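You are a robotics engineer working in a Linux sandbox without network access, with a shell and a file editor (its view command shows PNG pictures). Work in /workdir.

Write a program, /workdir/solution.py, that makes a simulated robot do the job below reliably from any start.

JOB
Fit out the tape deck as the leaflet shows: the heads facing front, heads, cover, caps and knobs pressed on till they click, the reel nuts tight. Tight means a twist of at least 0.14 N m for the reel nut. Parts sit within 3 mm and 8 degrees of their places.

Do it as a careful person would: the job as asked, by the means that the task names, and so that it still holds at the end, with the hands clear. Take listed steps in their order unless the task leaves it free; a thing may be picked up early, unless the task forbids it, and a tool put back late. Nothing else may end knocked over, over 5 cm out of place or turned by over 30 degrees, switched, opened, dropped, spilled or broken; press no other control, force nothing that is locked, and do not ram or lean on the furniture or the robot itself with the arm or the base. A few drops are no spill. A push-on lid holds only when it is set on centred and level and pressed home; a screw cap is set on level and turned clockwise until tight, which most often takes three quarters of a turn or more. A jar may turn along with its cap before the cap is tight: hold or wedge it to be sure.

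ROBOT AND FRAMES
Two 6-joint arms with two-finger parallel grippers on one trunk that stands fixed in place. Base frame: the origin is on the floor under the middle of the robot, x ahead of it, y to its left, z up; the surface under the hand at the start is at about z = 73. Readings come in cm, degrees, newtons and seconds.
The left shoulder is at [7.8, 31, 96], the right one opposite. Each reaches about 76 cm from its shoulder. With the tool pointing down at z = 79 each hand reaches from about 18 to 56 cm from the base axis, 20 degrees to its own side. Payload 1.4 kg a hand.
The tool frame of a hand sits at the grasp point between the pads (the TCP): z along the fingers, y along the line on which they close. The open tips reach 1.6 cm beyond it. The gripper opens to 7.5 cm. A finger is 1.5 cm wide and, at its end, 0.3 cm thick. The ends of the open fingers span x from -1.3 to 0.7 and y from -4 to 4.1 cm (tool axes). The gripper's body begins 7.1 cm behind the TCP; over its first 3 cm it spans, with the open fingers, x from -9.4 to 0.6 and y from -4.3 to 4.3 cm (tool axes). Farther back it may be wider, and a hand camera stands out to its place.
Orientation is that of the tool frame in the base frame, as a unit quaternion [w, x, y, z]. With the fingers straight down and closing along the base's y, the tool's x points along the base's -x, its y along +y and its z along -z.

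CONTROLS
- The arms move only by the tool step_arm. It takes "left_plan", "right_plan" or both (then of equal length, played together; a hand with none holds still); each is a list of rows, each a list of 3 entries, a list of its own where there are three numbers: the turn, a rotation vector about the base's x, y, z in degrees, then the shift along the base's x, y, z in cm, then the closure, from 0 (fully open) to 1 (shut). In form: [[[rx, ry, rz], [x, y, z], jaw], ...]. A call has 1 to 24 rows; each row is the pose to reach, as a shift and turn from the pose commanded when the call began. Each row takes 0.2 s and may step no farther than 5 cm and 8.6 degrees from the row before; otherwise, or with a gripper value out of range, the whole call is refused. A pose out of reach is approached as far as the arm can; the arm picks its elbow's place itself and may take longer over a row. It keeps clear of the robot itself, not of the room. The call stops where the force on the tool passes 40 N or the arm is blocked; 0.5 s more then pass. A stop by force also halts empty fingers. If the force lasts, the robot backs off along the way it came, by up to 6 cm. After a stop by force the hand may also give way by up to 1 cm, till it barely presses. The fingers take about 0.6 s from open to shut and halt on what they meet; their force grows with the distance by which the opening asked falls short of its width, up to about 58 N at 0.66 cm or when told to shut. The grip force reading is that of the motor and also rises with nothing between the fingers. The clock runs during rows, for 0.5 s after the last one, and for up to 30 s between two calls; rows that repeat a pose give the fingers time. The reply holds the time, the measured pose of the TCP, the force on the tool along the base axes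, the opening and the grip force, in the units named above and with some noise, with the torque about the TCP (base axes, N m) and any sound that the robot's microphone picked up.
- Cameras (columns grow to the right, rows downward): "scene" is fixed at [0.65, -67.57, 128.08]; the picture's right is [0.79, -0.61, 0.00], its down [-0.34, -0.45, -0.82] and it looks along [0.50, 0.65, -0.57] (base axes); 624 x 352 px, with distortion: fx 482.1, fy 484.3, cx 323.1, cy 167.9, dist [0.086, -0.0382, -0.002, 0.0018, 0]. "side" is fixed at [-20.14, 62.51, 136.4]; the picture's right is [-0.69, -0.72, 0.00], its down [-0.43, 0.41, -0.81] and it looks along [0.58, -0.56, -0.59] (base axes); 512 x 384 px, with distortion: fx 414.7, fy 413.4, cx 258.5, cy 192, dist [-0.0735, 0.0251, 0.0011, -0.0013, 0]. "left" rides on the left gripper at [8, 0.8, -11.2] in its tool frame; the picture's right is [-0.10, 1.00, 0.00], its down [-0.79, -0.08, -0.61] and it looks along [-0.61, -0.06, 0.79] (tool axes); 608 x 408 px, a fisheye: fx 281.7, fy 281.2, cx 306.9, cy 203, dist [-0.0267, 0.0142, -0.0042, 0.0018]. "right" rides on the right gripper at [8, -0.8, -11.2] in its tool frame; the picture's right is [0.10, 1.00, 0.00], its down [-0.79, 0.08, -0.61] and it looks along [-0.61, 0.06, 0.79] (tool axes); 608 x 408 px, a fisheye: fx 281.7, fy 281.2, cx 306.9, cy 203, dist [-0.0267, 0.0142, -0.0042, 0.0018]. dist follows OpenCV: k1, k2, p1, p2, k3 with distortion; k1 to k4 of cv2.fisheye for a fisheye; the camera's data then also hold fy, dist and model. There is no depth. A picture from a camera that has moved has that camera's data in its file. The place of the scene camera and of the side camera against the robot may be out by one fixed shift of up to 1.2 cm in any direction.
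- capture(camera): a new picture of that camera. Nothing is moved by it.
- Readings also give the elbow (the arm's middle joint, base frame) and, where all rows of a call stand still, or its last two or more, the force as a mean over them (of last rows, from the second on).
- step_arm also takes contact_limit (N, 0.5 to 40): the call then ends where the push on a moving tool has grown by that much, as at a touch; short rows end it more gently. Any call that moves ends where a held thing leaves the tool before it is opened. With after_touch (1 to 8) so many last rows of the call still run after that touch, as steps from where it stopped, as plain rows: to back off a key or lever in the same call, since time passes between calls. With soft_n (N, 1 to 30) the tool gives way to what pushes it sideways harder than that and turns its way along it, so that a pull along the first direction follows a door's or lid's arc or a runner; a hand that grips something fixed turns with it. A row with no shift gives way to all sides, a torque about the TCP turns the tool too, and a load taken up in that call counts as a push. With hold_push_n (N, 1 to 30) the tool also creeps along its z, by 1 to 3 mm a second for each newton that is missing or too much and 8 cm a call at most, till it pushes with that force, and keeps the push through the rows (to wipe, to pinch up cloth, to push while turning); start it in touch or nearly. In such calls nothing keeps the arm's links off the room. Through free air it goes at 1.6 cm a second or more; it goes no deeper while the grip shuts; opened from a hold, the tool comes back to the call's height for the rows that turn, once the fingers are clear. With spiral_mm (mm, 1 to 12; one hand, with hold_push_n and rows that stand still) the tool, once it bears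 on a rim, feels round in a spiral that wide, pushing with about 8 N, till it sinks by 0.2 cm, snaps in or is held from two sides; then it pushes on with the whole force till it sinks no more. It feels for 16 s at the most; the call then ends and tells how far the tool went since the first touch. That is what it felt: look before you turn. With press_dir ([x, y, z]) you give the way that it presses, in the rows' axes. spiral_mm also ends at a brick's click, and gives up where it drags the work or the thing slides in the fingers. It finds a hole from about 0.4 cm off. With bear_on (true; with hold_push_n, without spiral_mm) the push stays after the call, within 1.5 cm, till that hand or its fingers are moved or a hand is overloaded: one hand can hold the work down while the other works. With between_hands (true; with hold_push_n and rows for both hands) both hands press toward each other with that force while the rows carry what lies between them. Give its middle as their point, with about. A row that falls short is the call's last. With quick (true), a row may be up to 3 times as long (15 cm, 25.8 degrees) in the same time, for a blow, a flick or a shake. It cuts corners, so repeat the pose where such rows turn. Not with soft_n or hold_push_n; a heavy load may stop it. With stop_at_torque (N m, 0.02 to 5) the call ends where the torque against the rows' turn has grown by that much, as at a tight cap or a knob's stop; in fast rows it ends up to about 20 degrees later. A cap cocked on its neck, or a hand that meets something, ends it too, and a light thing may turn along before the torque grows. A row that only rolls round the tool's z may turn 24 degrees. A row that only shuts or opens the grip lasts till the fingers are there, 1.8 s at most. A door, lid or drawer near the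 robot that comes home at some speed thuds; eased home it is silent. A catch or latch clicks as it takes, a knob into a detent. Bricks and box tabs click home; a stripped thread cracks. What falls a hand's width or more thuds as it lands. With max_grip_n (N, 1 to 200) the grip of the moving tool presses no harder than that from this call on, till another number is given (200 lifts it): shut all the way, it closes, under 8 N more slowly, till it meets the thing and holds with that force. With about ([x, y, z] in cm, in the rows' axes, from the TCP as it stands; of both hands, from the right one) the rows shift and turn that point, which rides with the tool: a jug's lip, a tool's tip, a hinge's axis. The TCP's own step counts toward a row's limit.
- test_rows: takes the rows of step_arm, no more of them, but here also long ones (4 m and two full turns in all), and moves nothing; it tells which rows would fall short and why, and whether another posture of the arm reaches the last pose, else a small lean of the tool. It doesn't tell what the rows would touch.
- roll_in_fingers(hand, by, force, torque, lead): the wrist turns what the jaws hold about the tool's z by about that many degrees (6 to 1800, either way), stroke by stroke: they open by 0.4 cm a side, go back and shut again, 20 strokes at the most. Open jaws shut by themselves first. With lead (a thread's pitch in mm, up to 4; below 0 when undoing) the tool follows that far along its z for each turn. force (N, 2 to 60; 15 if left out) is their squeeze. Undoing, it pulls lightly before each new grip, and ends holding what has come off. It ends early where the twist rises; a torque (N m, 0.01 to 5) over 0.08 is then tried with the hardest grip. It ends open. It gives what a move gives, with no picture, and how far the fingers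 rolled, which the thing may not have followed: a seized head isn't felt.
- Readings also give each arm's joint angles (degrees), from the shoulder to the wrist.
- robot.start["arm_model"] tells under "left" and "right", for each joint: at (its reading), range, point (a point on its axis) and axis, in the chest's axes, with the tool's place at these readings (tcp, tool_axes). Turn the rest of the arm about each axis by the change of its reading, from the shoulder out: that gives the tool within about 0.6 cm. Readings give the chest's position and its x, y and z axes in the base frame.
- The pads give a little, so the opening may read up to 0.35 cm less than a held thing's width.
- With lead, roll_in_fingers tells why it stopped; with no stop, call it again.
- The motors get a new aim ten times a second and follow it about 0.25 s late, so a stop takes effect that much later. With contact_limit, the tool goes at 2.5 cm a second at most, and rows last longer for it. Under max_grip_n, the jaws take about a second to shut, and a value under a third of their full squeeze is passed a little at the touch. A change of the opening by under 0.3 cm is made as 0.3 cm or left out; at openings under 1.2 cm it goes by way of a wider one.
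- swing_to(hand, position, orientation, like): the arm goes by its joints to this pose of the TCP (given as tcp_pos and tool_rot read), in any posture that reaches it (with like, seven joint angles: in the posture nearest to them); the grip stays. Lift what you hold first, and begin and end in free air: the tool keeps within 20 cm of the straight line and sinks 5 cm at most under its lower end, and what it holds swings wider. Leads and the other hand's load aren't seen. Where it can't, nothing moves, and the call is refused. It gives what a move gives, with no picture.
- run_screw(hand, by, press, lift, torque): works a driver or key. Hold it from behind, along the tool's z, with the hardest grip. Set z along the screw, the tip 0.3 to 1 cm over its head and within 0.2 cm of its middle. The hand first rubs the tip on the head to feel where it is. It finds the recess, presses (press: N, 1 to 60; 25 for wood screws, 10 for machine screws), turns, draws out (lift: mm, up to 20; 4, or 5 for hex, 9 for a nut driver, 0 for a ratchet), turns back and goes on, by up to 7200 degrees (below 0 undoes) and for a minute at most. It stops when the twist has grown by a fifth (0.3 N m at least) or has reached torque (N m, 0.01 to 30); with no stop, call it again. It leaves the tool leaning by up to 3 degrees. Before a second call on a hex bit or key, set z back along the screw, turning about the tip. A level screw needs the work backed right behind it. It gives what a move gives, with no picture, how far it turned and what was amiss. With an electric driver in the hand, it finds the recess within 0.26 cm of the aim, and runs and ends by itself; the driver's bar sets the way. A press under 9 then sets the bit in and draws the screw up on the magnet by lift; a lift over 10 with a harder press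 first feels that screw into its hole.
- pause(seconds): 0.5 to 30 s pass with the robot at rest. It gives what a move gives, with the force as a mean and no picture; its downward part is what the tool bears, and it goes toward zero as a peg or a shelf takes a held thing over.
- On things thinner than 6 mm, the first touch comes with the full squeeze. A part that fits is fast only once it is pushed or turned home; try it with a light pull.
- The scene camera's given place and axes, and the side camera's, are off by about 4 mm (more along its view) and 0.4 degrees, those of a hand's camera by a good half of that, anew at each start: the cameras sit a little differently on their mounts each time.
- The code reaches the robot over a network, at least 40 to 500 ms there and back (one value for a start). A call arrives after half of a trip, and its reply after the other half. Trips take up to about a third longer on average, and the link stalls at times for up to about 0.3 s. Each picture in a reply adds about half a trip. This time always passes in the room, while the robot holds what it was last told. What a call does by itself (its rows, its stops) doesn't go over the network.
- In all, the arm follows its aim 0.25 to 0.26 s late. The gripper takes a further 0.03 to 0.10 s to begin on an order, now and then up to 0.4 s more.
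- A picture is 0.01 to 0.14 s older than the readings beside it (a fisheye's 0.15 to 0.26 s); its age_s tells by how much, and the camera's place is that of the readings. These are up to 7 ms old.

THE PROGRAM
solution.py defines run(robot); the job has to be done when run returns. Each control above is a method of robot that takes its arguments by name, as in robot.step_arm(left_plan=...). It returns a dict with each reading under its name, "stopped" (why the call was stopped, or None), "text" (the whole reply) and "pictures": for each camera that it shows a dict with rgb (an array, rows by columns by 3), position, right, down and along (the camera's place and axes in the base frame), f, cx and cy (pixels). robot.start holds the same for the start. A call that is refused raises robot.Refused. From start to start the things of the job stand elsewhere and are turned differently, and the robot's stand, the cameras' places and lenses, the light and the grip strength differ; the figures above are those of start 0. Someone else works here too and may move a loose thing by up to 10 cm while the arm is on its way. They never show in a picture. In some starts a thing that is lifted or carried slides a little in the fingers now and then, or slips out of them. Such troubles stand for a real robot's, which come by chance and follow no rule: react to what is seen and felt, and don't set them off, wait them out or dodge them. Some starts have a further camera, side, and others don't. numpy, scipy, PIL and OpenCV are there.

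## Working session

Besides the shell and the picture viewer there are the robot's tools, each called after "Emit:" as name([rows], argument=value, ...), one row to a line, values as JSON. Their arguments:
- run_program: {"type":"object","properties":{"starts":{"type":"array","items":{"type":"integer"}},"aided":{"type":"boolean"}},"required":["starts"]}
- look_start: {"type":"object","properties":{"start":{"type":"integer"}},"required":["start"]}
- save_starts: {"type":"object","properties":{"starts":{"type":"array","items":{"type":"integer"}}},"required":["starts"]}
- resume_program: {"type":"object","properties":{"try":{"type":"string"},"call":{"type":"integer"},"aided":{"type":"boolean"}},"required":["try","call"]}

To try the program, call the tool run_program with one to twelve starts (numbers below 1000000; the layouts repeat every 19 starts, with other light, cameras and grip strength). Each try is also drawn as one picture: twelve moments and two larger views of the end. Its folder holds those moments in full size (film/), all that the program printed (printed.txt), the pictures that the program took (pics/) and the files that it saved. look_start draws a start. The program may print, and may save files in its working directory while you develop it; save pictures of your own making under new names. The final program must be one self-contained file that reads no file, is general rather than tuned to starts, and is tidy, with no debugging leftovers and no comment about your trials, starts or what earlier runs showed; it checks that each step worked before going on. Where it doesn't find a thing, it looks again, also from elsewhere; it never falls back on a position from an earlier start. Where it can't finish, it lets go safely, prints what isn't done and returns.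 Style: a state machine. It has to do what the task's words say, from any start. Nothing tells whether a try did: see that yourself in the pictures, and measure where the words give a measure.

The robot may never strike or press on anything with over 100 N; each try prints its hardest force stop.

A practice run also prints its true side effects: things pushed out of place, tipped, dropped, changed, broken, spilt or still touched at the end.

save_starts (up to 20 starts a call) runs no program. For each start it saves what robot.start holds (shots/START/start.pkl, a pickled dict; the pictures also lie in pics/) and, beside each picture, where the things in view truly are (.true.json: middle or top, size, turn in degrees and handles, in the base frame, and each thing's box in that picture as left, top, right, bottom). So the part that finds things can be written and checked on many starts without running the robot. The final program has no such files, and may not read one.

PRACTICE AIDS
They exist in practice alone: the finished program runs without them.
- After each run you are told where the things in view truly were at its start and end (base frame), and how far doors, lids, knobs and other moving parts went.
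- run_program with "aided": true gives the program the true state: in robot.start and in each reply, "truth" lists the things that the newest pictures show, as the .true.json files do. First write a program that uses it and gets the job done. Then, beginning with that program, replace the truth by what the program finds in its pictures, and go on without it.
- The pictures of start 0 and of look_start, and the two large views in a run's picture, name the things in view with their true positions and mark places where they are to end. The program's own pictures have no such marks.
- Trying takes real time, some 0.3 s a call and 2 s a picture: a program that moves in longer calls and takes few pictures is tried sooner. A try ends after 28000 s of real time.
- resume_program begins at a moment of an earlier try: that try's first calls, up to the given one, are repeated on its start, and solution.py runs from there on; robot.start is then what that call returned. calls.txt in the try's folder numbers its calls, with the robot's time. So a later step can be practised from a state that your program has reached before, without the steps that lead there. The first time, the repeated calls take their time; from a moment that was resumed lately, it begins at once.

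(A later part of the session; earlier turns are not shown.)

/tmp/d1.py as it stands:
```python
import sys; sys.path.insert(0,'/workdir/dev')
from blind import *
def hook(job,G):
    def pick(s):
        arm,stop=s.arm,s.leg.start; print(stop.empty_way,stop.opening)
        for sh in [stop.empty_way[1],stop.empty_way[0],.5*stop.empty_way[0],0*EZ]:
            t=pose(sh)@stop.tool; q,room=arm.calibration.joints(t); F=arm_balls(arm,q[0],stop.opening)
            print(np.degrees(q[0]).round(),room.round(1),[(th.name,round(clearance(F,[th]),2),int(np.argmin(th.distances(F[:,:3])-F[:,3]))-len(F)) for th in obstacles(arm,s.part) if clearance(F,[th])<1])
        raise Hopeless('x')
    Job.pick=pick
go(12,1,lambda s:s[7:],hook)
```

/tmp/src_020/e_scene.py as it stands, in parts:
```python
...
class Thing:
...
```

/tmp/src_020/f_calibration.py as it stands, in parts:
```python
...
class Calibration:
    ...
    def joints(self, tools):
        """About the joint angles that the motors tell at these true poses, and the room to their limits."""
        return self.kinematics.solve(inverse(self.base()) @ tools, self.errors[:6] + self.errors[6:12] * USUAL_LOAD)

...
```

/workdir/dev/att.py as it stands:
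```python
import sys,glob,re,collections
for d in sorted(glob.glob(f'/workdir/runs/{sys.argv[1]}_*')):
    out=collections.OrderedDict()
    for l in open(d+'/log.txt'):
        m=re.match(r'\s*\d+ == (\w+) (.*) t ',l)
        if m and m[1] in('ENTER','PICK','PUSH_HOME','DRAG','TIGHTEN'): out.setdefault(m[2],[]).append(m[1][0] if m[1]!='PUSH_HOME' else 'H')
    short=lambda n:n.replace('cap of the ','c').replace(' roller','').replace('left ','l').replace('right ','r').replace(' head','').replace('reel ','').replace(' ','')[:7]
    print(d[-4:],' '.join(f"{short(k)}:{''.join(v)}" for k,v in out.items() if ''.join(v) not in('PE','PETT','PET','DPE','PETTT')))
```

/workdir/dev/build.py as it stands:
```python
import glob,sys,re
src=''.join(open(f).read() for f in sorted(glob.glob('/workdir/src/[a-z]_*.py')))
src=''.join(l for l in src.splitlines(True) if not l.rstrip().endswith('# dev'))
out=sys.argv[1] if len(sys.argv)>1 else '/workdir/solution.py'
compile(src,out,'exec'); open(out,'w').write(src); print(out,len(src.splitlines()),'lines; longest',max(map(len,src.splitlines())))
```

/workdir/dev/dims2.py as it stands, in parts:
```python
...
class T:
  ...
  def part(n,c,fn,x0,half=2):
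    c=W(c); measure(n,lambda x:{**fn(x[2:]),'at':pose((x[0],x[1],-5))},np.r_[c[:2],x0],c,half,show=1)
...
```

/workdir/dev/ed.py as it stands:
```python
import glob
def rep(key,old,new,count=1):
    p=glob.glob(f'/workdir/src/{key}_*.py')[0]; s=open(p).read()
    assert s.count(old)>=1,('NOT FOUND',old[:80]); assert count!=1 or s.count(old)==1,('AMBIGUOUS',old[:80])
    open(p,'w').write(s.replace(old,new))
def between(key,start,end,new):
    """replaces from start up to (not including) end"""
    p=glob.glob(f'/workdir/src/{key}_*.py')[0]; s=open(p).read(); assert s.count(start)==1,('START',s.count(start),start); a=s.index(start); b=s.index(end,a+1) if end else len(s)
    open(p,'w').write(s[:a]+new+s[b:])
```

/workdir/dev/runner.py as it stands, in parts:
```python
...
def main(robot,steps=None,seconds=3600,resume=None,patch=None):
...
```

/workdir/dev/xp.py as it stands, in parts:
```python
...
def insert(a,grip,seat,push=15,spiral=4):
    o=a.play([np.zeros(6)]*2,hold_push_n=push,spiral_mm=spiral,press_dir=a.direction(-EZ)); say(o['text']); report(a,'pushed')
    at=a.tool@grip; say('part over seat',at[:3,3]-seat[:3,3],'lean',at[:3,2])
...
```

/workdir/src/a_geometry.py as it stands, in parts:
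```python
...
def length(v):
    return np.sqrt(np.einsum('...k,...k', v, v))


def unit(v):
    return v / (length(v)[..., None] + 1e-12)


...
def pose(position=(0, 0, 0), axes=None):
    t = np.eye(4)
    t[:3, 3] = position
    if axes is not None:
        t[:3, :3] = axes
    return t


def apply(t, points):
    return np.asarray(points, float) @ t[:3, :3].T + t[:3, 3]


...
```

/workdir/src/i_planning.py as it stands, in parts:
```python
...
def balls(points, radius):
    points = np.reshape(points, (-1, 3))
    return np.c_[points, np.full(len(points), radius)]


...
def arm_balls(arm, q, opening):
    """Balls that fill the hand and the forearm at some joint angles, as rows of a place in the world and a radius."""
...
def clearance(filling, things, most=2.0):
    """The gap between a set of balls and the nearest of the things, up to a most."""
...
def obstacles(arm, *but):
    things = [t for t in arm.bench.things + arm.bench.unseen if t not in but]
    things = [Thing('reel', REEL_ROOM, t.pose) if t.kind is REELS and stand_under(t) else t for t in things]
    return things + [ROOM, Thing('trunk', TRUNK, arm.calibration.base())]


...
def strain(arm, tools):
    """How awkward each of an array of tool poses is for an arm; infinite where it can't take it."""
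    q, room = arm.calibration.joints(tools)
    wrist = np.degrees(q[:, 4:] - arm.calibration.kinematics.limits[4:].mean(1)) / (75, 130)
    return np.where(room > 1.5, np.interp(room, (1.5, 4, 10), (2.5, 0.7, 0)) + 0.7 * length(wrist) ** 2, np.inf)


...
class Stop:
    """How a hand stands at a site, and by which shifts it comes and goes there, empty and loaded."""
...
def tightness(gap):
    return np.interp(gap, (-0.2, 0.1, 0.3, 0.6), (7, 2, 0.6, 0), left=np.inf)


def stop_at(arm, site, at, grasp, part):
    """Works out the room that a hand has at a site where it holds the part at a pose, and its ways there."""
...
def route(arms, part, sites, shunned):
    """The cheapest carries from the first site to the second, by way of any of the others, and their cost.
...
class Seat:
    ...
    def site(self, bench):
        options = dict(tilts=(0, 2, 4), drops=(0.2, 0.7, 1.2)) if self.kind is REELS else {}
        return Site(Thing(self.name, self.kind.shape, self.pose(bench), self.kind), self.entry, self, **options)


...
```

```bash
cd /workdir/dev; cat > /tmp/e5.py <<'E'
import sys; sys.path.insert(0,'/workdir/dev')
from ed import *
between('i','def stop_at(','def route(','''def stop_at(arm, site, at, grasp, part):
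    """Works out the room that a hand has at a site where it holds the part at a pose, and its ways there."""
    tool, things, own = at @ grasp.tool, obstacles(arm, part), Thing(part.name, part.shape, at)
    least, spare = (grasp.width + 1.75 * PLAY, 1.4) if part.kind is REELS and not site.seat else (grasp.width + PLAY, 0.8)

    def empty(shift, opening=least):
        return arm_balls(arm, arm.calibration.joints(pose(shift) @ tool)[0][0], opening)

    def loaded(shift):
        return np.vstack([empty(shift, grasp.width), balls(apply(at, part.shape.skin) + shift, 0)])

    def best(ways, filling, own):
        rated = []
        for way in ways:
            fillings = [filling(s) for a, b in itertools.pairwise([0 * EZ, *way]) for s in np.linspace(a, b, 4)[1:] if length(s) > 0.9]
            gaps = [min(clearance(filled, things, 0.6), clearance(filled, own, 0.4) + 0.25) for filled in fillings]
            cost = tightness(min(gaps)) + 0.3 * bool(rated) + 0.4 * max(strain(arm, np.array([pose(s) @ tool for s in way])).max() - here, 0)
            rated.append((cost, way))
            if cost < 0.7:
                break
        return min(rated, key=first)

    def gap_with(more):
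        return min(clearance(empty(shift, least + more), things, 0.5) for shift in [0 * EZ, *empty_way[:-1]])

    hand = empty(0 * EZ)
    gap = clearance(hand, things)
    if site.seat and part.shape is HEAD:
        gap = min(gap, clearance(hand[2 * len(FINGER_BALLS):], things) - SWEEP_ROOM)
    if gap < -0.2:
        return Stop(site, at, tool, 0, [], [], np.inf)
    things, here = [t for t in things if clearance(hand, [t], 9 + part.shape.radius) < 9 + part.shape.radius], strain(arm, tool)[0]
    slants = [[RISE * (EZ + 0.4 * side)] for side in (0 * EX, EX, -EX, -EY, EY)]
    back = unit(tool[:3, 2] * (-1, -1, 0))
    if part.kind is REELS:
        empty_cost, empty_way = best([[3 * back, 3 * back + RISE * EZ], [3 * back + EZ], [2 * back + 0.5 * EZ, 2.5 * back + RISE * EZ]], empty, [])
    else:
        empty_cost, empty_way = best([slants[0], [RISE * unit(EZ - 2 * tool[:3, 2])], *slants[1:]], empty, [own])
    if site.rise:
        loaded_cost, loaded_way = 0, [max(RISE * (site.seat is None), site.rise + 1) * EZ]
    else:
        loaded_cost, loaded_way = best(slants, loaded, [])
    wanted = min(gap, gap_with(0)) - 0.01
    wider = next((more for more in (spare, spare / 2) if gap_with(more) > wanted), 0)
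    cost = max(tightness(gap), empty_cost, loaded_cost) + 0.3 * (spare - wider)
    return Stop(site, at, tool, min(least + wider, FULL_OPENING), empty_way, loaded_way, cost)


''')
E
python /tmp/e5.py; python /tmp/d1.py 2>&1 | cut -c1-200 | head
```

```text
12 [array([ 2.53, -1.61, -0.  ]), array([ 2.53, -1.61,  3.5 ])] 2.6
[ 27.  43. 124. -14. 165. -34.] [8.3] []
[ 27.  51. 122. -20. 165. -33.] [8.9] [('deck', np.float64(0.7), -9), ('reel nut', np.float64(0.48), -260), ('knob', np.float64(0.94), -8)]
[ 25.  51. 124. -29. 164. -41.] [8.5] [('reel nut', np.float64(0.4), -87)]
[ 22.  52. 124. -36. 162. -47.] [8.3] [('reel nut', np.float64(0.4), -87)]
Not done: full reel, empty reel, left reel nut, right reel nut. The last trouble: x.
   robot 3 real 2 
   plan reel 11.20 ((left 1.20 h147 t14 c0.8 [-35.   8.] h101 t4 c2.1 )) 
   !! TROUBLE Hopeless('x')
```

```bash
cd /workdir/dev; (timeout 280 python blind.py s 1 12 17 2) > /tmp/b1.txt 2>&1 & (timeout 280 python blind.py s 1 8 13 3) > /tmp/b2.txt 2>&1; wait; cat /tmp/b1.txt /tmp/b2.txt | cut -c1-170 | head -60; python lint.py
```

```text
12 Not done: record head, capstan sleeve, pinch roller, left guide roller, right guide roller, cap of the pinch roller, cap of the left guide roller, cap of the right gui
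   robot 979 real 67 
   plan play head 12.80 ((left 1.97 h91 t-10 c1.0 [-35. -12.] h150 t-10 c0.0 [3. 3.]) (right 1.97 h150 t70 c0.1 [3. 3.] h-94 t-20 c0.3 )) 
   plan play head 7.40 ((right 1.97 h150 t70 c0.1 [3. 3.] h-94 t-20 c0.3 )) 
   FAKE TOUCH right deck -0.32 
   FAKE TOUCH right deck -0.15 
   FAKE TOUCH left deck -0.24 
   FAKE TOUCH left hand -3.16 
   FAKE TOUCH left hand -2.73 
   FAKE TOUCH left hand -2.33 
   FAKE TOUCH left hand -2.39 
   FAKE TOUCH left hand -2.51 
   FAKE TOUCH left hand -2.36 
   FAKE TOUCH left hand -2.18 
   FAKE TOUCH left hand -2.00 
   FAKE TOUCH left hand -1.81
17 Not done: erase head, record head, play head, capstan sleeve, pinch roller, left guide roller, right guide roller, cap of the pinch roller, cap of the left guide rolle
   robot 1112 real 114 
   plan record head 24.80 ((left 2.61 h55 t50 c0.4 [-26. -11.] h-150 t-40 c5.4 [-28. -13.]) (left 2.61 h30 t30 c0.0 [-28. -13.] h120 t30 c0.1 [-8. -1.]) (left 1.97 h30 t6
   FAKE TOUCH left play head -0.15 
   plan record head 11.30 ((left 2.61 h30 t40 c0.0 [-28. -13.] h120 t40 c0.1 [-13.   2.]) (left 1.97 h30 t60 c0.0 [-13.   2.] h180 t-30 c0.4 )) 
   FAKE TOUCH left deck -0.27 
   FAKE TOUCH left deck -0.24 
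   FAKE TOUCH left deck -0.27 
   FAKE TOUCH left deck -0.13 
   FAKE TOUCH left deck -0.16 
   FAKE TOUCH left deck -0.27 
   FAKE TOUCH left deck -0.22 
   FAKE TOUCH left deck -0.27 
   !! TROUBLE Trouble('the record head would not go into its place') 
   plan record head 7.90 ((left 1.97 h30 t60 c0.0 [-13.   2.] h180 t-30 c0.4 )) 
   FAKE TOUCH left deck -0.24
2 8 The tape deck is fitted out.
   robot 1475 real 96 
   FAKE TOUCH left deck -0.12 
      watcher False 
   FAKE TOUCH left deck -0.24 
   !! TROUBLE Trouble('the erase head would not go into its place') 
   FAKE TOUCH left deck -0.15 
   FAKE TOUCH left deck -0.29 
   FAKE TOUCH left deck -0.18 
      watcher False 
   FAKE TOUCH left deck -0.26 
   FAKE TOUCH left deck -0.18 
   !! TROUBLE Trouble('the record head would not go into its place') 
      watcher False 
   FAKE TOUCH left deck -0.13 
   !! TROUBLE Trouble('the record head would not go into its place')
13 The tape deck is fitted out.
   robot 1648 real 89 
   plan record head 11.60 ((left 2.61 h137 t0 c0.8 [-26. -12.] h120 t0 c0.0 [ 14. -11.]) (right 1.97 h30 t-50 c0.6 [ 14. -11.] h180 t40 c0.0 )) 
   FAKE TOUCH right deck -0.24 
   FAKE TOUCH right deck -0.27 
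   FAKE TOUCH right deck -0.20 
   FAKE TOUCH right deck -0.26 
   FAKE TOUCH left deck -0.15 
   !! TROUBLE Trouble('the erase head would not go into its place') 
      watcher False 
   !! TROUBLE Trouble('the erase head would not go into its place') 
   FAKE TOUCH left deck -0.29 
/tmp/built.py 2585 lines; longest 169
unused globals []
unused attrs ['release', 'drag', 'orient', 'choose', 'felt', 'enter', 'plan', 'pick', 'push_home', 'press', 'recover', 'tighten', 'check']
unknown self attrs {'SCATTER', 'USUAL', 'HEIGHTS', 'STEP', 'DOUBT'}
```

```bash
cd /workdir; pkill -f blind.py; cat > solution.py <<'E'
import sys
sys.path.insert(0, '/workdir/dev')
import runner


def run(robot):
    runner.main(robot, None, 4300)
E
df -h /workdir | tail -1; du -sh runs
```

```text
/dev/vda        252G  8.4G   73G  11% /
5.2G	runs
```

Emit:
run_program(starts=[2034,2036,2037,2038,2039,2041,2043,2045,2046,2047,2048,2050])

```text
start 2034: the program ran to its end; ended at 1268 s after 609 calls; force stops 0; side effects: none; picture: runs/022_start2034/film.png
truly, at the start (base frame, cm): tape deck middle [49.4, 7.7, 78.7], turned -90.0 degrees; reel table middle [59.6, 34.5, 74.7], turned 7.0 degrees; full tape reel middle [57.4, 43.2, 77.7], turned -90.0 degrees; reel table middle [44.7, -23.7, 74.7], turned 119.0 degrees; empty tape reel middle [57.4, -27.8, 77.7], turned -90.0 degrees; guide roller middle [31.7, 46.0, 73.8], turned 113.0 degrees; guide roller middle [37.2, -37.8, 73.8], turned 51.0 degrees; pinch roller middle [45.6, -15.4, 74.7], turned 78.0 degrees; capstan sleeve middle [34.6, -15.0, 75.0], turned 58.0 degrees; reel nut middle [51.9, 30.5, 74.7], turned -90.0 degrees; reel nut middle [51.9, -15.1, 74.7], turned -90.0 degrees; roller cap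 middle [43.6, 35.1, 74.7], turned -89.0 degrees; roller cap middle [38.7, -14.5, 74.7], turned -90.0 degrees; roller cap middle [38.7, -20.3, 74.7], turned -90.0 degrees; control knob middle [43.1, 39.9, 74.7], turned 141.0 degrees; control knob middle [44.9, 47.3, 74.7], turned -90.0 degrees
truly, at the end (base frame, cm): tape deck middle [49.4, 7.7, 78.7], turned -90.0 degrees; full tape reel middle [54.4, 16.3, 81.4], turned -136.0 degrees; reel table middle [54.4, -0.8, 80.0], turned 87.0 degrees; empty tape reel middle [54.4, -0.8, 81.4], turned -59.0 degrees; guide roller middle [44.9, 21.7, 80.1], turned 84.0 degrees; guide roller middle [44.9, -6.5, 80.1], turned 83.0 degrees; pinch roller middle [42.2, -1.7, 80.1], turned 45.0 degrees; capstan sleeve middle [44.8, -1.7, 80.4], turned 86.0 degrees; reel nut middle [54.4, 16.2, 82.9], turned -108.0 degrees; reel nut middle [54.4, -0.8, 82.9], turned -76.0 degrees; roller cap middle [44.9, 21.7, 81.7], turned -120.0 degrees; roller cap middle [42.2, -1.7, 81.7], turned -75.0 degrees; roller cap middle [44.9, -6.5, 81.7], turned -75.0 degrees; control knob middle [39.2, 12.7, 80.2], turned 112.0 degrees; control knob middle [39.2, 17.2, 80.2], turned -132.0 degrees; control knob middle [39.2, 21.7, 80.2], turned -140.0 degrees
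The tape deck is fitted out.
real 2144 cpu 85 calls 609

start 2036: the program ran to its end; ended at 1175 s after 667 calls; force stops 0; side effects: none; picture: runs/022_start2036/film.png
truly, at the start (base frame, cm): tape deck middle [54.4, -7.3, 78.7], turned -90.0 degrees; reel table middle [64.4, 16.2, 74.7], turned -90.0 degrees; full tape reel middle [62.4, 28.2, 77.7], turned -90.0 degrees; reel table middle [64.4, -30.8, 74.7], turned -90.0 degrees; empty tape reel middle [62.4, -42.8, 77.7], turned -90.0 degrees; guide roller middle [48.1, 37.1, 73.8], turned 94.0 degrees; guide roller middle [38.0, -16.7, 74.3], turned -112.0 degrees; pinch roller middle [48.3, -40.0, 74.7], turned -30.0 degrees; capstan sleeve middle [52.8, -34.8, 75.0], turned 83.0 degrees; reel nut middle [56.9, 15.5, 74.7], turned -90.0 degrees; reel nut middle [56.9, -30.1, 74.7], turned -90.0 degrees; roller cap middle [49.9, 20.7, 74.7], turned -90.0 degrees; roller cap middle [43.7, -29.5, 74.7], turned -90.0 degrees; roller cap middle [43.7, -35.3, 74.7], turned -90.0 degrees; control knob middle [49.9, 26.5, 74.7], turned -90.0 degrees; control knob middle [49.9, 32.3, 74.7], turned -90.0 degrees
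truly, at the end (base frame, cm): tape deck middle [54.4, -7.3, 78.7], turned -90.0 degrees; reel table middle [59.4, 1.2, 80.0], turned -120.0 degrees; full tape reel middle [59.4, 1.2, 81.4], turned 167.0 degrees; reel table middle [59.4, -15.7, 80.0], turned -72.0 degrees; empty tape reel middle [59.4, -15.8, 81.4], turned -47.0 degrees; guide roller middle [49.9, 6.7, 80.1], turned -10.0 degrees; guide roller middle [49.9, -21.5, 80.1], turned -159.0 degrees; pinch roller middle [47.2, -16.7, 80.1], turned 0.0 degrees; capstan sleeve middle [49.8, -16.7, 80.4], turned 98.0 degrees; reel nut middle [59.4, 1.2, 82.9], turned -110.0 degrees; reel nut middle [59.4, -15.8, 82.9], turned -74.0 degrees; roller cap middle [49.9, 6.7, 81.7], turned -112.0 degrees; roller cap middle [47.2, -16.7, 81.7], turned -75.0 degrees; roller cap middle [49.9, -21.5, 81.7], turned -60.0 degrees; control knob middle [44.2, -2.3, 80.2], turned -114.0 degrees; control knob middle [44.2, 2.2, 80.2], turned -123.0 degrees
The tape deck is fitted out.
real 2299 cpu 90 calls 667

start 2037: the program ran to its end; ended at 1169 s after 647 calls; force stops 0; side effects: none; picture: runs/022_start2037/film.png
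truly, at the start (base frame, cm): tape deck middle [54.4, 7.7, 78.7], turned -90.0 degrees; reel table middle [66.5, 33.9, 74.7], turned 166.0 degrees; full tape reel middle [62.4, 43.2, 77.7], turned -90.0 degrees; reel table middle [64.4, -15.8, 74.7], turned -90.0 degrees; empty tape reel middle [62.4, -27.8, 77.7], turned -90.0 degrees; guide roller middle [49.9, 29.9, 74.7], turned -90.0 degrees; guide roller middle [49.9, -14.5, 74.7], turned -90.0 degrees; pinch roller middle [38.1, -19.6, 74.4], turned 102.0 degrees; capstan sleeve middle [54.0, -23.6, 75.0], turned -140.0 degrees; reel nut middle [55.4, 31.1, 74.7], turned 66.0 degrees; reel nut middle [56.9, -15.1, 74.7], turned -90.0 degrees; roller cap middle [48.7, 37.0, 74.7], turned -49.0 degrees; roller cap middle [43.7, -14.5, 74.7], turned -90.0 degrees; roller cap middle [45.3, -21.6, 74.7], turned 142.0 degrees; control knob middle [49.9, 41.5, 74.7], turned -90.0 degrees; control knob middle [49.9, 47.3, 74.7], turned -90.0 degrees
truly, at the end (base frame, cm): tape deck middle [54.4, 7.7, 78.7], turned -90.0 degrees; reel table middle [59.4, 16.2, 80.0], turned 149.0 degrees; full tape reel middle [59.4, 16.2, 81.4], turned -127.0 degrees; reel table middle [59.4, -0.8, 80.0], turned -58.0 degrees; empty tape reel middle [59.4, -0.8, 81.4], turned -55.0 degrees; guide roller middle [49.9, 21.8, 80.1], turned -106.0 degrees; guide roller middle [49.9, -6.4, 80.1], turned -75.0 degrees; pinch roller middle [47.2, -1.7, 80.1], turned -121.0 degrees; capstan sleeve middle [49.8, -1.7, 80.4], turned -81.0 degrees; reel nut middle [59.4, 16.2, 82.9], turned 52.0 degrees; reel nut middle [59.4, -0.8, 82.9], turned -83.0 degrees; roller cap middle [49.9, 21.7, 81.7], turned -80.0 degrees; roller cap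 middle [47.2, -1.7, 81.7], turned -76.0 degrees; roller cap middle [49.9, -6.5, 81.7], turned 157.0 degrees; control knob middle [44.2, 12.7, 80.2], turned -120.0 degrees; control knob middle [44.2, 17.2, 80.2], turned -120.0 degrees
The tape deck is fitted out.
real 2163 cpu 80 calls 647

start 2038: the program ran to its end; ended at 1145 s after 631 calls; force stops 0; side effects: none; picture: runs/022_start2038/film.png
truly, at the start (base frame, cm): tape deck middle [54.4, -2.3, 78.7], turned -90.0 degrees; reel table middle [64.4, 21.2, 74.7], turned -90.0 degrees; full tape reel middle [62.4, 33.2, 77.7], turned -90.0 degrees; reel table middle [64.7, -28.2, 74.7], turned 72.0 degrees; empty tape reel middle [62.4, -37.8, 77.7], turned -90.0 degrees; guide roller middle [37.2, 14.0, 73.8], turned 27.0 degrees; guide roller middle [37.7, -23.7, 73.8], turned -13.0 degrees; pinch roller middle [38.1, -37.0, 74.4], turned -103.0 degrees; capstan sleeve middle [55.5, -34.1, 75.0], turned -51.0 degrees; reel nut middle [56.9, 20.5, 74.7], turned -90.0 degrees; reel nut middle [56.9, -25.1, 74.7], turned -90.0 degrees; roller cap middle [49.9, 25.7, 74.7], turned -90.0 degrees; roller cap middle [42.1, -23.5, 74.7], turned -33.0 degrees; roller cap middle [43.7, -30.3, 74.7], turned -90.0 degrees; control knob middle [49.9, 31.5, 74.7], turned -90.0 degrees; control knob middle [49.9, 37.3, 74.7], turned -90.0 degrees
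truly, at the end (base frame, cm): tape deck middle [54.4, -2.3, 78.7], turned -90.0 degrees; reel table middle [59.4, 6.2, 80.0], turned -120.0 degrees; full tape reel middle [59.4, 6.3, 81.4], turned -149.0 degrees; reel table middle [59.4, -10.7, 80.0], turned 105.0 degrees; empty tape reel middle [59.4, -10.8, 81.4], turned -51.0 degrees; guide roller middle [49.9, 11.8, 80.1], turned 9.0 degrees; guide roller middle [49.9, -16.5, 80.1], turned -7.0 degrees; pinch roller middle [47.2, -11.7, 80.1], turned 30.0 degrees; capstan sleeve middle [49.8, -11.7, 80.4], turned -21.0 degrees; reel nut middle [59.4, 6.2, 82.9], turned -104.0 degrees; reel nut middle [59.4, -10.8, 82.9], turned -75.0 degrees; roller cap middle [49.9, 11.7, 81.7], turned -103.0 degrees; roller cap middle [47.2, -11.7, 81.7], turned -18.0 degrees; roller cap middle [49.9, -16.5, 81.7], turned -75.0 degrees; control knob middle [44.2, 2.7, 80.2], turned -105.0 degrees; control knob middle [44.2, 7.2, 80.2], turned -132.0 degrees
The tape deck is fitted out.
real 2058 cpu 82 calls 631

start 2039: the program ran to its end; ended at 1020 s after 580 calls; force stops 0; side effects: none; picture: runs/022_start2039/film.png
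truly, at the start (base frame, cm): tape deck middle [44.4, 7.7, 78.7], turned -90.0 degrees; reel table middle [54.4, 31.2, 74.7], turned -90.0 degrees; full tape reel middle [52.4, 43.2, 77.7], turned -90.0 degrees; reel table middle [54.6, -18.6, 74.7], turned -118.0 degrees; empty tape reel middle [52.4, -27.8, 77.7], turned -90.0 degrees; guide roller middle [46.6, 35.6, 74.7], turned 134.0 degrees; guide roller middle [26.8, -20.5, 73.8], turned 49.0 degrees; pinch roller middle [42.2, -16.4, 74.7], turned 165.0 degrees; capstan sleeve middle [33.5, -27.2, 75.0], turned 160.0 degrees; reel nut middle [46.9, 30.5, 74.7], turned -90.0 degrees; reel nut middle [46.9, -15.1, 74.7], turned -90.0 degrees; roller cap middle [41.8, 35.3, 74.7], turned -86.0 degrees; roller cap middle [33.7, -14.5, 74.7], turned -90.0 degrees; roller cap middle [35.0, -20.3, 74.7], turned -159.0 degrees; control knob middle [41.5, 40.4, 74.7], turned -161.0 degrees; control knob middle [41.4, 48.9, 74.7], turned -34.0 degrees
truly, at the end (base frame, cm): tape deck middle [44.4, 7.7, 78.7], turned -90.0 degrees; reel table middle [49.4, 16.1, 80.0], turned 168.0 degrees; full tape reel middle [49.4, 16.3, 81.4], turned -141.0 degrees; reel table middle [49.4, -0.8, 80.0], turned -165.0 degrees; empty tape reel middle [49.4, -0.9, 81.4], turned -62.0 degrees; guide roller middle [39.9, 21.7, 80.1], turned -152.0 degrees; guide roller middle [39.9, -6.5, 80.1], turned 49.0 degrees; pinch roller middle [37.2, -1.7, 80.1], turned 164.0 degrees; capstan sleeve middle [39.8, -1.7, 80.4], turned -156.0 degrees; reel nut middle [49.4, 16.2, 82.9], turned -103.0 degrees; reel nut middle [49.4, -0.8, 82.9], turned -84.0 degrees; roller cap middle [39.9, 21.7, 81.7], turned -117.0 degrees; roller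 cap middle [37.2, -1.7, 81.7], turned -45.0 degrees; roller cap middle [39.9, -6.5, 81.7], turned -143.0 degrees; control knob middle [34.2, 12.7, 80.2], turned 170.0 degrees; control knob middle [34.2, 21.7, 80.2], turned -76.0 degrees
The tape deck is fitted out.
real 1891 cpu 78 calls 580

start 2041: the program ran to its end; ended at 1268 s after 605 calls; force stops 0; side effects: none; picture: runs/022_start2041/film.png
truly, at the start (base frame, cm): tape deck middle [38.9, 6.6, 78.7], turned 1.0 degrees; reel table middle [51.1, 28.6, 74.7], turned -130.0 degrees; full tape reel middle [47.4, 43.2, 77.7], turned -90.0 degrees; reel table middle [49.4, -15.8, 74.7], turned -90.0 degrees; empty tape reel middle [47.4, -27.8, 77.7], turned -90.0 degrees; guide roller middle [40.4, 49.7, 74.7], turned -15.0 degrees; guide roller middle [33.0, -13.6, 74.7], turned -129.0 degrees; pinch roller middle [39.3, -27.4, 74.7], turned -84.0 degrees; capstan sleeve middle [43.6, -21.6, 75.0], turned -174.0 degrees; reel nut middle [41.0, 29.0, 74.7], turned 17.0 degrees; reel nut middle [41.9, -15.1, 74.7], turned -90.0 degrees; roller cap middle [34.9, 35.7, 74.7], turned -90.0 degrees; roller cap middle [28.7, -14.5, 74.7], turned -90.0 degrees; roller cap middle [27.6, -19.5, 74.7], turned 71.0 degrees; control knob middle [34.9, 41.5, 74.7], turned -90.0 degrees; control knob middle [34.9, 47.3, 74.7], turned -90.0 degrees
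truly, at the end (base frame, cm): tape deck middle [38.9, 6.6, 78.7], turned 1.0 degrees; reel table middle [47.3, 11.8, 80.0], turned -158.0 degrees; full tape reel middle [30.3, 11.5, 81.4], turned -162.0 degrees; reel table middle [30.3, 11.4, 80.0], turned -61.0 degrees; empty tape reel middle [47.2, 11.9, 81.4], turned -144.0 degrees; guide roller middle [53.2, 2.4, 80.1], turned -14.0 degrees; guide roller middle [25.0, 1.8, 80.1], turned -97.0 degrees; pinch roller middle [48.4, -0.4, 80.1], turned -22.0 degrees; capstan sleeve middle [48.4, 2.2, 80.4], turned -154.0 degrees; reel nut middle [47.3, 11.8, 82.9], turned -7.0 degrees; reel nut middle [30.3, 11.4, 82.9], turned -41.0 degrees; roller cap middle [53.2, 2.4, 81.7], turned 150.0 degrees; roller cap middle [48.4, -0.4, 81.7], turned -75.0 degrees; roller cap middle [25.0, 1.8, 81.7], turned 115.0 degrees; control knob middle [29.6, -3.8, 80.2], turned -163.0 degrees; control knob middle [34.1, -3.7, 80.2], turned -165.0 degrees
The tape deck is fitted out.
real 2187 cpu 91 calls 605

start 2043: the program ran to its end; ended at 1200 s after 646 calls; force stops 0; side effects: none; picture: runs/022_start2043/film.png
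truly, at the start (base frame, cm): tape deck middle [47.4, -1.8, 78.7], turned -90.0 degrees; reel table middle [57.6, 21.6, 74.7], turned -90.0 degrees; full tape reel middle [55.7, 33.7, 77.7], turned -90.0 degrees; reel table middle [59.7, -28.6, 74.7], turned -168.0 degrees; empty tape reel middle [55.1, -37.3, 77.7], turned -90.0 degrees; guide roller middle [47.0, 33.9, 74.7], turned 9.0 degrees; guide roller middle [45.4, -48.3, 73.8], turned -134.0 degrees; pinch roller middle [37.5, -37.1, 74.7], turned -22.0 degrees; capstan sleeve middle [45.9, -28.4, 75.0], turned 81.0 degrees; reel nut middle [50.1, 21.0, 74.7], turned -90.0 degrees; reel nut middle [49.6, -25.9, 74.7], turned -178.0 degrees; roller cap middle [43.1, 26.3, 74.7], turned -90.0 degrees; roller cap middle [36.5, -23.9, 74.7], turned -90.0 degrees; roller cap middle [37.5, -31.5, 74.7], turned -146.0 degrees; control knob middle [41.2, 33.7, 74.7], turned 98.0 degrees; control knob middle [41.5, 39.4, 74.7], turned 104.0 degrees
truly, at the end (base frame, cm): tape deck middle [47.4, -1.8, 78.7], turned -90.0 degrees; reel table middle [52.4, 6.7, 80.0], turned -61.0 degrees; full tape reel middle [52.4, 6.8, 81.4], turned -151.0 degrees; reel table middle [52.3, -10.3, 80.0], turned 165.0 degrees; empty tape reel middle [52.3, -10.3, 81.4], turned -48.0 degrees; guide roller middle [43.0, 12.2, 80.1], turned -20.0 degrees; guide roller middle [42.7, -16.0, 80.1], turned -99.0 degrees; pinch roller middle [40.1, -11.1, 80.1], turned -54.0 degrees; capstan sleeve middle [42.7, -11.1, 80.4], turned 96.0 degrees; reel nut middle [52.4, 6.7, 82.9], turned -99.0 degrees; reel nut middle [52.3, -10.3, 82.9], turned -147.0 degrees; roller cap middle [43.0, 12.3, 81.7], turned -105.0 degrees; roller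 cap middle [40.1, -11.1, 81.7], turned -61.0 degrees; roller cap middle [42.7, -15.9, 81.7], turned -131.0 degrees; control knob middle [37.2, 3.3, 80.2], turned 99.0 degrees; control knob middle [37.3, 12.3, 80.2], turned 59.0 degrees
The tape deck is fitted out.
real 2271 cpu 80 calls 646

start 2045: the program ran to its end; ended at 888 s after 562 calls; force stops 0; side effects: none; picture: runs/022_start2045/film.png
truly, at the start (base frame, cm): tape deck middle [38.8, 0.5, 78.7], turned 176.0 degrees; reel table middle [51.2, 22.1, 74.7], turned 112.0 degrees; full tape reel middle [47.4, 38.2, 77.7], turned -90.0 degrees; reel table middle [50.8, -23.9, 74.7], turned -74.0 degrees; empty tape reel middle [47.4, -32.8, 77.7], turned -90.0 degrees; guide roller middle [27.8, 48.6, 73.8], turned 92.0 degrees; guide roller middle [39.7, -43.1, 73.8], turned -99.0 degrees; pinch roller middle [36.6, -24.7, 74.7], turned 102.0 degrees; capstan sleeve middle [26.5, -33.9, 75.0], turned -85.0 degrees; reel nut middle [41.9, 25.5, 74.7], turned -90.0 degrees; reel nut middle [41.9, -20.1, 74.7], turned -90.0 degrees; roller cap middle [34.9, 30.7, 74.7], turned -90.0 degrees; roller cap middle [28.7, -19.5, 74.7], turned -90.0 degrees; roller cap middle [27.6, -26.6, 74.7], turned 151.0 degrees; control knob middle [34.9, 36.5, 74.7], turned -90.0 degrees; control knob middle [33.8, 43.7, 74.7], turned 53.0 degrees
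truly, at the end (base frame, cm): tape deck middle [39.2, 0.9, 78.7], turned 176.0 degrees; reel table middle [30.3, -3.6, 80.0], turned 75.0 degrees; full tape reel middle [48.0, 38.6, 77.7], turned -100.0 degrees; reel table middle [47.2, -4.7, 80.0], turned -123.0 degrees; empty tape reel middle [47.5, -32.4, 77.7], turned -90.0 degrees; guide roller middle [25.3, 6.3, 80.1], turned -72.0 degrees; guide roller middle [53.4, 4.4, 80.1], turned -134.0 degrees; pinch roller middle [30.3, 8.7, 80.1], turned 147.0 degrees; capstan sleeve middle [30.1, 6.1, 80.4], turned -133.0 degrees; reel nut middle [43.0, 25.9, 74.7], turned -88.0 degrees; reel nut middle [42.1, -19.7, 74.7], turned -90.0 degrees; roller cap middle [30.3, 8.7, 81.7], turned -155.0 degrees; roller cap middle [53.4, 4.4, 81.7], turned -65.0 degrees; roller cap middle [25.3, 6.3, 81.7], turned -167.0 degrees; control knob middle [53.8, 10.1, 80.2], turned 161.0 degrees; control knob middle [49.3, 10.4, 80.2], turned -8.0 degrees
Not done: full reel, empty reel, left reel nut, right reel nut. The last trouble: the fingers did not get hold of the reel.
real 1412 cpu 128 calls 562

start 2046: the program ran to its end; ended at 1244 s after 696 calls; force stops 0; side effects: none; picture: runs/022_start2046/film.png
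truly, at the start (base frame, cm): tape deck middle [44.4, 7.7, 78.7], turned -90.0 degrees; reel table middle [52.9, 33.5, 74.7], turned -35.0 degrees; full tape reel middle [52.4, 43.2, 77.7], turned -90.0 degrees; reel table middle [39.6, -19.7, 74.7], turned 29.0 degrees; empty tape reel middle [52.4, -27.8, 77.7], turned -90.0 degrees; guide roller middle [29.1, 53.3, 73.8], turned 0.0 degrees; guide roller middle [27.8, -2.6, 74.2], turned -82.0 degrees; pinch roller middle [48.9, -36.2, 74.4], turned 100.0 degrees; capstan sleeve middle [29.6, -17.6, 75.0], turned 88.0 degrees; reel nut middle [46.0, 28.5, 74.7], turned 95.0 degrees; reel nut middle [46.9, -15.1, 74.7], turned -90.0 degrees; roller cap middle [39.9, 35.7, 74.7], turned -90.0 degrees; roller cap middle [33.7, -14.5, 74.7], turned -90.0 degrees; roller cap middle [33.4, -21.3, 74.7], turned 15.0 degrees; control knob middle [39.9, 41.5, 74.7], turned -90.0 degrees; control knob middle [39.9, 47.3, 74.7], turned -90.0 degrees
truly, at the end (base frame, cm): tape deck middle [44.4, 7.7, 78.7], turned -90.0 degrees; reel table middle [49.4, 16.1, 80.0], turned 9.0 degrees; full tape reel middle [49.4, 16.3, 81.4], turned -133.0 degrees; reel table middle [49.4, -0.8, 80.0], turned -2.0 degrees; empty tape reel middle [49.4, -0.9, 81.4], turned -59.0 degrees; guide roller middle [39.9, 21.7, 80.1], turned -60.0 degrees; guide roller middle [39.9, -6.5, 80.1], turned 39.0 degrees; pinch roller middle [37.2, -1.7, 80.1], turned -153.0 degrees; capstan sleeve middle [39.8, -1.7, 80.4], turned 120.0 degrees; reel nut middle [49.4, 16.2, 82.9], turned 20.0 degrees; reel nut middle [49.4, -0.8, 82.9], turned -84.0 degrees; roller cap middle [39.9, 21.7, 81.7], turned -104.0 degrees; roller cap middle [37.2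, -1.7, 81.7], turned -59.0 degrees; roller cap middle [39.9, -6.5, 81.7], turned 30.0 degrees; control knob middle [34.2, 12.7, 80.2], turned -122.0 degrees; control knob middle [34.2, 17.2, 80.2], turned -151.0 degrees
The tape deck is fitted out.
real 2298 cpu 100 calls 696

start 2047: the program ran to its end; ended at 1071 s after 590 calls; force stops 0; side effects: none; picture: runs/022_start2047/film.png
truly, at the start (base frame, cm): tape deck middle [44.4, 7.7, 78.7], turned -90.0 degrees; reel table middle [54.4, 31.2, 74.7], turned -90.0 degrees; full tape reel middle [52.4, 43.2, 77.7], turned -90.0 degrees; reel table middle [54.4, -15.8, 74.7], turned -90.0 degrees; empty tape reel middle [52.4, -27.8, 77.7], turned -90.0 degrees; guide roller middle [27.0, 49.5, 73.8], turned 92.0 degrees; guide roller middle [26.5, -0.9, 73.8], turned 70.0 degrees; pinch roller middle [36.3, -18.6, 74.7], turned -156.0 degrees; capstan sleeve middle [45.3, -19.7, 75.0], turned 175.0 degrees; reel nut middle [46.9, 30.5, 74.7], turned -90.0 degrees; reel nut middle [46.9, -15.1, 74.7], turned -90.0 degrees; roller cap middle [39.1, 34.2, 74.7], turned 42.0 degrees; roller cap middle [33.7, -14.5, 74.7], turned -90.0 degrees; roller cap middle [31.7, -19.6, 74.7], turned 81.0 degrees; control knob middle [40.3, 39.8, 74.7], turned 84.0 degrees; control knob middle [39.9, 47.3, 74.7], turned -90.0 degrees
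truly, at the end (base frame, cm): tape deck middle [44.4, 7.7, 78.7], turned -90.0 degrees; reel table middle [49.4, 16.2, 80.0], turned 177.0 degrees; full tape reel middle [49.4, 16.2, 81.4], turned -139.0 degrees; reel table middle [49.4, -0.8, 80.0], turned -89.0 degrees; empty tape reel middle [49.4, -0.8, 81.4], turned -60.0 degrees; guide roller middle [39.9, 21.7, 80.1], turned 78.0 degrees; guide roller middle [39.9, -6.5, 80.1], turned 13.0 degrees; pinch roller middle [37.1, -1.7, 80.1], turned -156.0 degrees; capstan sleeve middle [39.8, -1.7, 80.4], turned -156.0 degrees; reel nut middle [49.4, 16.2, 82.9], turned -102.0 degrees; reel nut middle [49.4, -0.8, 82.9], turned -76.0 degrees; roller cap middle [39.9, 21.7, 81.7], turned 12.0 degrees; roller cap middle [37.2, -1.7, 81.7], turned -61.0 degrees; roller cap middle [39.9, -6.5, 81.7], turned 82.0 degrees; control knob middle [34.2, 12.7, 80.2], turned 53.0 degrees; control knob middle [34.2, 17.2, 80.2], turned -136.0 degrees
The tape deck is fitted out.
real 1971 cpu 90 calls 590

start 2048: the program ran to its end; ended at 1203 s after 609 calls; force stops 0; side effects: none; picture: runs/022_start2048/film.png
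truly, at the start (base frame, cm): tape deck middle [54.4, 12.7, 78.7], turned -90.0 degrees; reel table middle [64.4, 36.2, 74.7], turned -90.0 degrees; full tape reel middle [62.4, 48.2, 77.7], turned -90.0 degrees; reel table middle [63.6, -11.4, 74.7], turned 78.0 degrees; empty tape reel middle [62.4, -22.8, 77.7], turned -90.0 degrees; guide roller middle [36.8, 46.3, 73.8], turned 100.0 degrees; guide roller middle [37.1, -8.3, 73.8], turned -174.0 degrees; pinch roller middle [46.5, -20.2, 74.7], turned 166.0 degrees; capstan sleeve middle [53.0, -22.1, 75.0], turned -138.0 degrees; reel nut middle [56.9, 35.5, 74.7], turned -90.0 degrees; reel nut middle [56.9, -10.1, 74.7], turned -90.0 degrees; roller cap middle [49.9, 40.7, 74.7], turned -90.0 degrees; roller cap middle [43.7, -9.5, 74.7], turned -90.0 degrees; roller cap middle [43.7, -15.3, 74.7], turned -90.0 degrees; control knob middle [49.9, 46.5, 74.7], turned -90.0 degrees; control knob middle [49.9, 52.3, 74.7], turned -90.0 degrees
truly, at the end (base frame, cm): tape deck middle [54.4, 12.7, 78.7], turned -90.0 degrees; reel table middle [59.4, 21.2, 80.0], turned -105.0 degrees; full tape reel middle [59.3, 21.2, 81.4], turned -136.0 degrees; reel table middle [59.4, 4.2, 80.0], turned 113.0 degrees; empty tape reel middle [59.4, 4.2, 81.4], turned -67.0 degrees; guide roller middle [49.9, 26.7, 80.1], turned 85.0 degrees; guide roller middle [49.9, -1.5, 80.1], turned -142.0 degrees; pinch roller middle [47.2, 3.3, 80.1], turned 164.0 degrees; capstan sleeve middle [49.8, 3.3, 80.4], turned -140.0 degrees; reel nut middle [59.4, 21.2, 82.9], turned -106.0 degrees; reel nut middle [59.4, 4.2, 82.9], turned -81.0 degrees; roller cap middle [49.9, 26.7, 81.7], turned -105.0 degrees; roller cap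 middle [47.2, 3.3, 81.7], turned -90.0 degrees; roller cap middle [49.9, -1.5, 81.7], turned -75.0 degrees; control knob middle [44.2, 17.7, 80.2], turned -120.0 degrees; control knob middle [44.2, 26.7, 80.2], turned -116.0 degrees
The tape deck is fitted out.
real 2107 cpu 68 calls 609

start 2050: the program ran to its end; ended at 1498 s after 819 calls; force stops 1, the hardest at 40 N; side effects: none; picture: runs/022_start2050/film.png
truly, at the start (base frame, cm): tape deck middle [59.4, 2.7, 78.7], turned -90.0 degrees; reel table middle [70.2, 28.6, 74.7], turned 179.0 degrees; full tape reel middle [67.4, 38.2, 77.7], turned -90.0 degrees; reel table middle [69.4, -20.8, 74.7], turned -90.0 degrees; empty tape reel middle [67.4, -32.8, 77.7], turned -90.0 degrees; guide roller middle [43.0, 43.0, 74.3], turned -156.0 degrees; guide roller middle [41.6, -27.8, 73.8], turned 172.0 degrees; pinch roller middle [49.3, -31.1, 74.7], turned 58.0 degrees; capstan sleeve middle [44.6, -21.1, 75.0], turned -30.0 degrees; reel nut middle [61.9, 25.5, 74.7], turned -90.0 degrees; reel nut middle [60.0, -22.0, 74.7], turned 61.0 degrees; roller cap middle [54.9, 30.7, 74.7], turned -90.0 degrees; roller cap middle [48.7, -19.5, 74.7], turned -90.0 degrees; roller cap middle [48.7, -25.3, 74.7], turned -90.0 degrees; control knob middle [54.9, 36.5, 74.7], turned -90.0 degrees; control knob middle [54.9, 42.3, 74.7], turned -90.0 degrees
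truly, at the end (base frame, cm): tape deck middle [59.4, 2.7, 78.7], turned -90.0 degrees; reel table middle [64.5, 11.1, 80.0], turned 163.0 degrees; full tape reel middle [64.4, 11.2, 81.4], turned -145.0 degrees; reel table middle [64.5, -5.8, 80.0], turned -71.0 degrees; empty tape reel middle [64.5, -5.8, 81.4], turned -43.0 degrees; guide roller middle [55.0, 16.7, 80.1], turned -68.0 degrees; guide roller middle [54.9, -11.5, 80.1], turned -143.0 degrees; pinch roller middle [52.2, -6.7, 80.1], turned 73.0 degrees; capstan sleeve middle [54.9, -6.7, 80.4], turned -51.0 degrees; reel nut middle [64.4, 11.2, 82.9], turned -106.0 degrees; reel nut middle [64.4, -5.8, 82.9], turned 61.0 degrees; roller cap middle [55.0, 16.7, 81.7], turned -105.0 degrees; roller cap middle [52.2, -6.7, 81.7], turned -75.0 degrees; roller cap middle [54.9, -11.5, 81.7], turned -75.0 degrees; control knob middle [49.2, 7.7, 80.2], turned -133.0 degrees; control knob middle [49.3, 12.2, 80.2], turned -120.0 degrees
The tape deck is fitted out.
real 2870 cpu 113 calls 819
```

```bash
cd /workdir; grep -a -H "TROUBLE\|PUSH_HOME" runs/022_*/log.txt | sed 's/runs.022_start//; s/.log.txt//' | cut -c1-140; python dev/att.py 022 | cut -c1-200; awk '/PLAN full reel/{f=1} f{print; n++} n>60{exit}' runs/022_start2045/log.txt | grep -av " look " | cut -c1-170
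```

```text
2034: 213 !! TROUBLE Trouble('the cap has moved in the fingers')
2037: 549 !! TROUBLE Slipped('the reel nut slipped out of the fingers')
2039: 175 !! TROUBLE Trouble('the cap has moved in the fingers')
2041: 441 !! TROUBLE Slipped('the reel nut slipped out of the fingers')
2045: 409 !! TROUBLE Trouble('the fingers did not get hold of the reel')
2045: 425 !! TROUBLE Trouble('the fingers did not get hold of the reel')
2045: 442 !! TROUBLE Trouble('the fingers did not get hold of the reel')
2045: 459 !! TROUBLE Trouble('the fingers did not get hold of the reel')
2045: 476 !! TROUBLE Trouble('the fingers did not get hold of the reel')
2045: 491 !! TROUBLE Trouble('the fingers did not get hold of the reel')
2045: 509 !! TROUBLE Trouble('the fingers did not get hold of the reel')
2045: 526 !! TROUBLE Trouble('the fingers did not get hold of the reel')
2045: 542 !! TROUBLE Trouble('the fingers did not get hold of the reel')
2045: 560 !! TROUBLE Trouble('the fingers did not get hold of the reel')
2046: 375 !! TROUBLE Trouble('the knob has moved in the fingers')
2046: 414 == PUSH_HOME knob 2 t 580.00
2050: 505 !! TROUBLE Trouble('the reel table has moved in the fingers')
2034 record:PEE pinch:PPE rguide:PEE clguide:PEPE headcov:PPE
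2036 erase:PEEE record:PEEEE knob1:PEE knob2:PEE emptyre:PEE lnut:PPETT
2037 rguide:PEE headcov:PPPE knob2:PEE rtable:PEEE rnut:PPETT
2038 erase:PEE record:PEE capstan:PEE knob1:PEEE emptyre:PEE
2039 cpinch:PEPE headcov:PPE
2041 erase:PEE headcov:PPE knob1:PEE lnut:PPETT
2043 capstan:PEEEEE headcov:PPE knob1:PPE knob2:PEE rtable:PEEEE emptyre:PEE rnut:PEETT
2045 play:PPE headcov:PPE knob1:PEE fullree:PPPPPPPPPP
2046 record:PPE lguide:PEE headcov:PPPE knob2:PEEEEPEEH knob3:PPE
2047 record:PPE pinch:PEE headcov:PPE rtable:PEE
2048 headcov:PPE emptyre:PEE
2050 record:PPEEE rguide:PEE headcov:PPE knob2:PEEEEE rtable:PEEEPEEE lnut:PEETT
 399 == PLAN full reel t 554.90
 399 plan reel 10.50 ((left 1.20 h148 t14 c0.8 [-35.   8.] h101 t4 c1.6 ))
 399 == PICK full reel t 554.90
 400    swing left 3 True None [-.23 -.14 .08]
 401    track [.03 -.00 .05] [.00 .00 .00] 1.43
 403    swing left 3 True None [.05 .15 .18]
 407    down [.72 .00 -1.1] [24.6 -19.3 3.8] None
 409 !! TROUBLE Trouble('the fingers did not get hold of the reel')
 409 == RECOVER full reel t 574.00
 410 == FIND full reel t 574.80
 411    swing left 3 True None [-.12 -.12 .71]
 413    swing left 1 True None [.22 -.02 -.42]
 414    found ((reel [-35.6 8.1 3.8] 1.47 0))
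 414    doubtful ()
 414    tape (([35.4 8.0 3.8] 0.02) ([-35.6 8.1 3.8] 0.17))
 414 == CHOOSE full reel t 583.00
 414 == PLAN full reel t 583.00
 414 plan reel 11.90 ((left 1.20 h150 t14 c0.8 [-36.   8.] h102 t4 c1.6 ))
 414 == PICK full reel t 583.00
 415    swing left 1 True None [-.22 .13 .10]
 416    track [.02 .01 -.03] [.00 .00 .00] 1.42
 418    swing left 3 True None [.24 .03 -.07]
 421    down [.32 -.41 .25] [11.9 -9.4 4.1] None
 425 !! TROUBLE Trouble('the fingers did not get hold of the reel')
 425 == RECOVER full reel t 604.10
 426 == FIND full reel t 605.00
 427    swing left 3 True None [-.11 -.03 .25]
 429    swing left 1 True None [.23 -.13 -.16]
 430    found ((reel [-35.6 8.1 3.8] 1.49 0))
 430    doubtful ()
 430    tape (([35.4 8.0 3.8] 0.03) ([-35.6 8.1 3.8] 0.17))
 430 == CHOOSE full reel t 613.50
 430 == PLAN full reel t 613.50
 430 plan reel 12.60 ((right 1.20 h130 t14 c0.8 [-36.   8.] h167 t2 c0.0 ))
 430 == PICK full reel t 613.50
 431    swing left 1 True None [-.19 .14 .18]
 432    track [.03 .03 -.03] [.00 .00 .00] 1.40
 433    swing left 1 True None [.19 .18 -.05]
 436    swing right 3 True None [-.14 .11 -.11]
 440    down [-.00 -.54 -1.0] [10.1 -7.6 3.3] None
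 442 !! TROUBLE Trouble('the fingers did not get hold of the reel')
 442 == RECOVER full reel t 637.70
 443 == FIND full reel t 638.50
 445    swing right 2 True None [-.12 .37 -.06]
 446    swing left 1 True None [-.08 -.36 .14]
 448    swing left 1 True None [.05 .06 -.31]
 449    found ((reel [-35.5 8.1 3.8] 1.44 0))
 449    doubtful ()
 449    tape (([35.4 8.0 3.8] 0.02) ([-35.5 8.1 3.8] 0.17))
```

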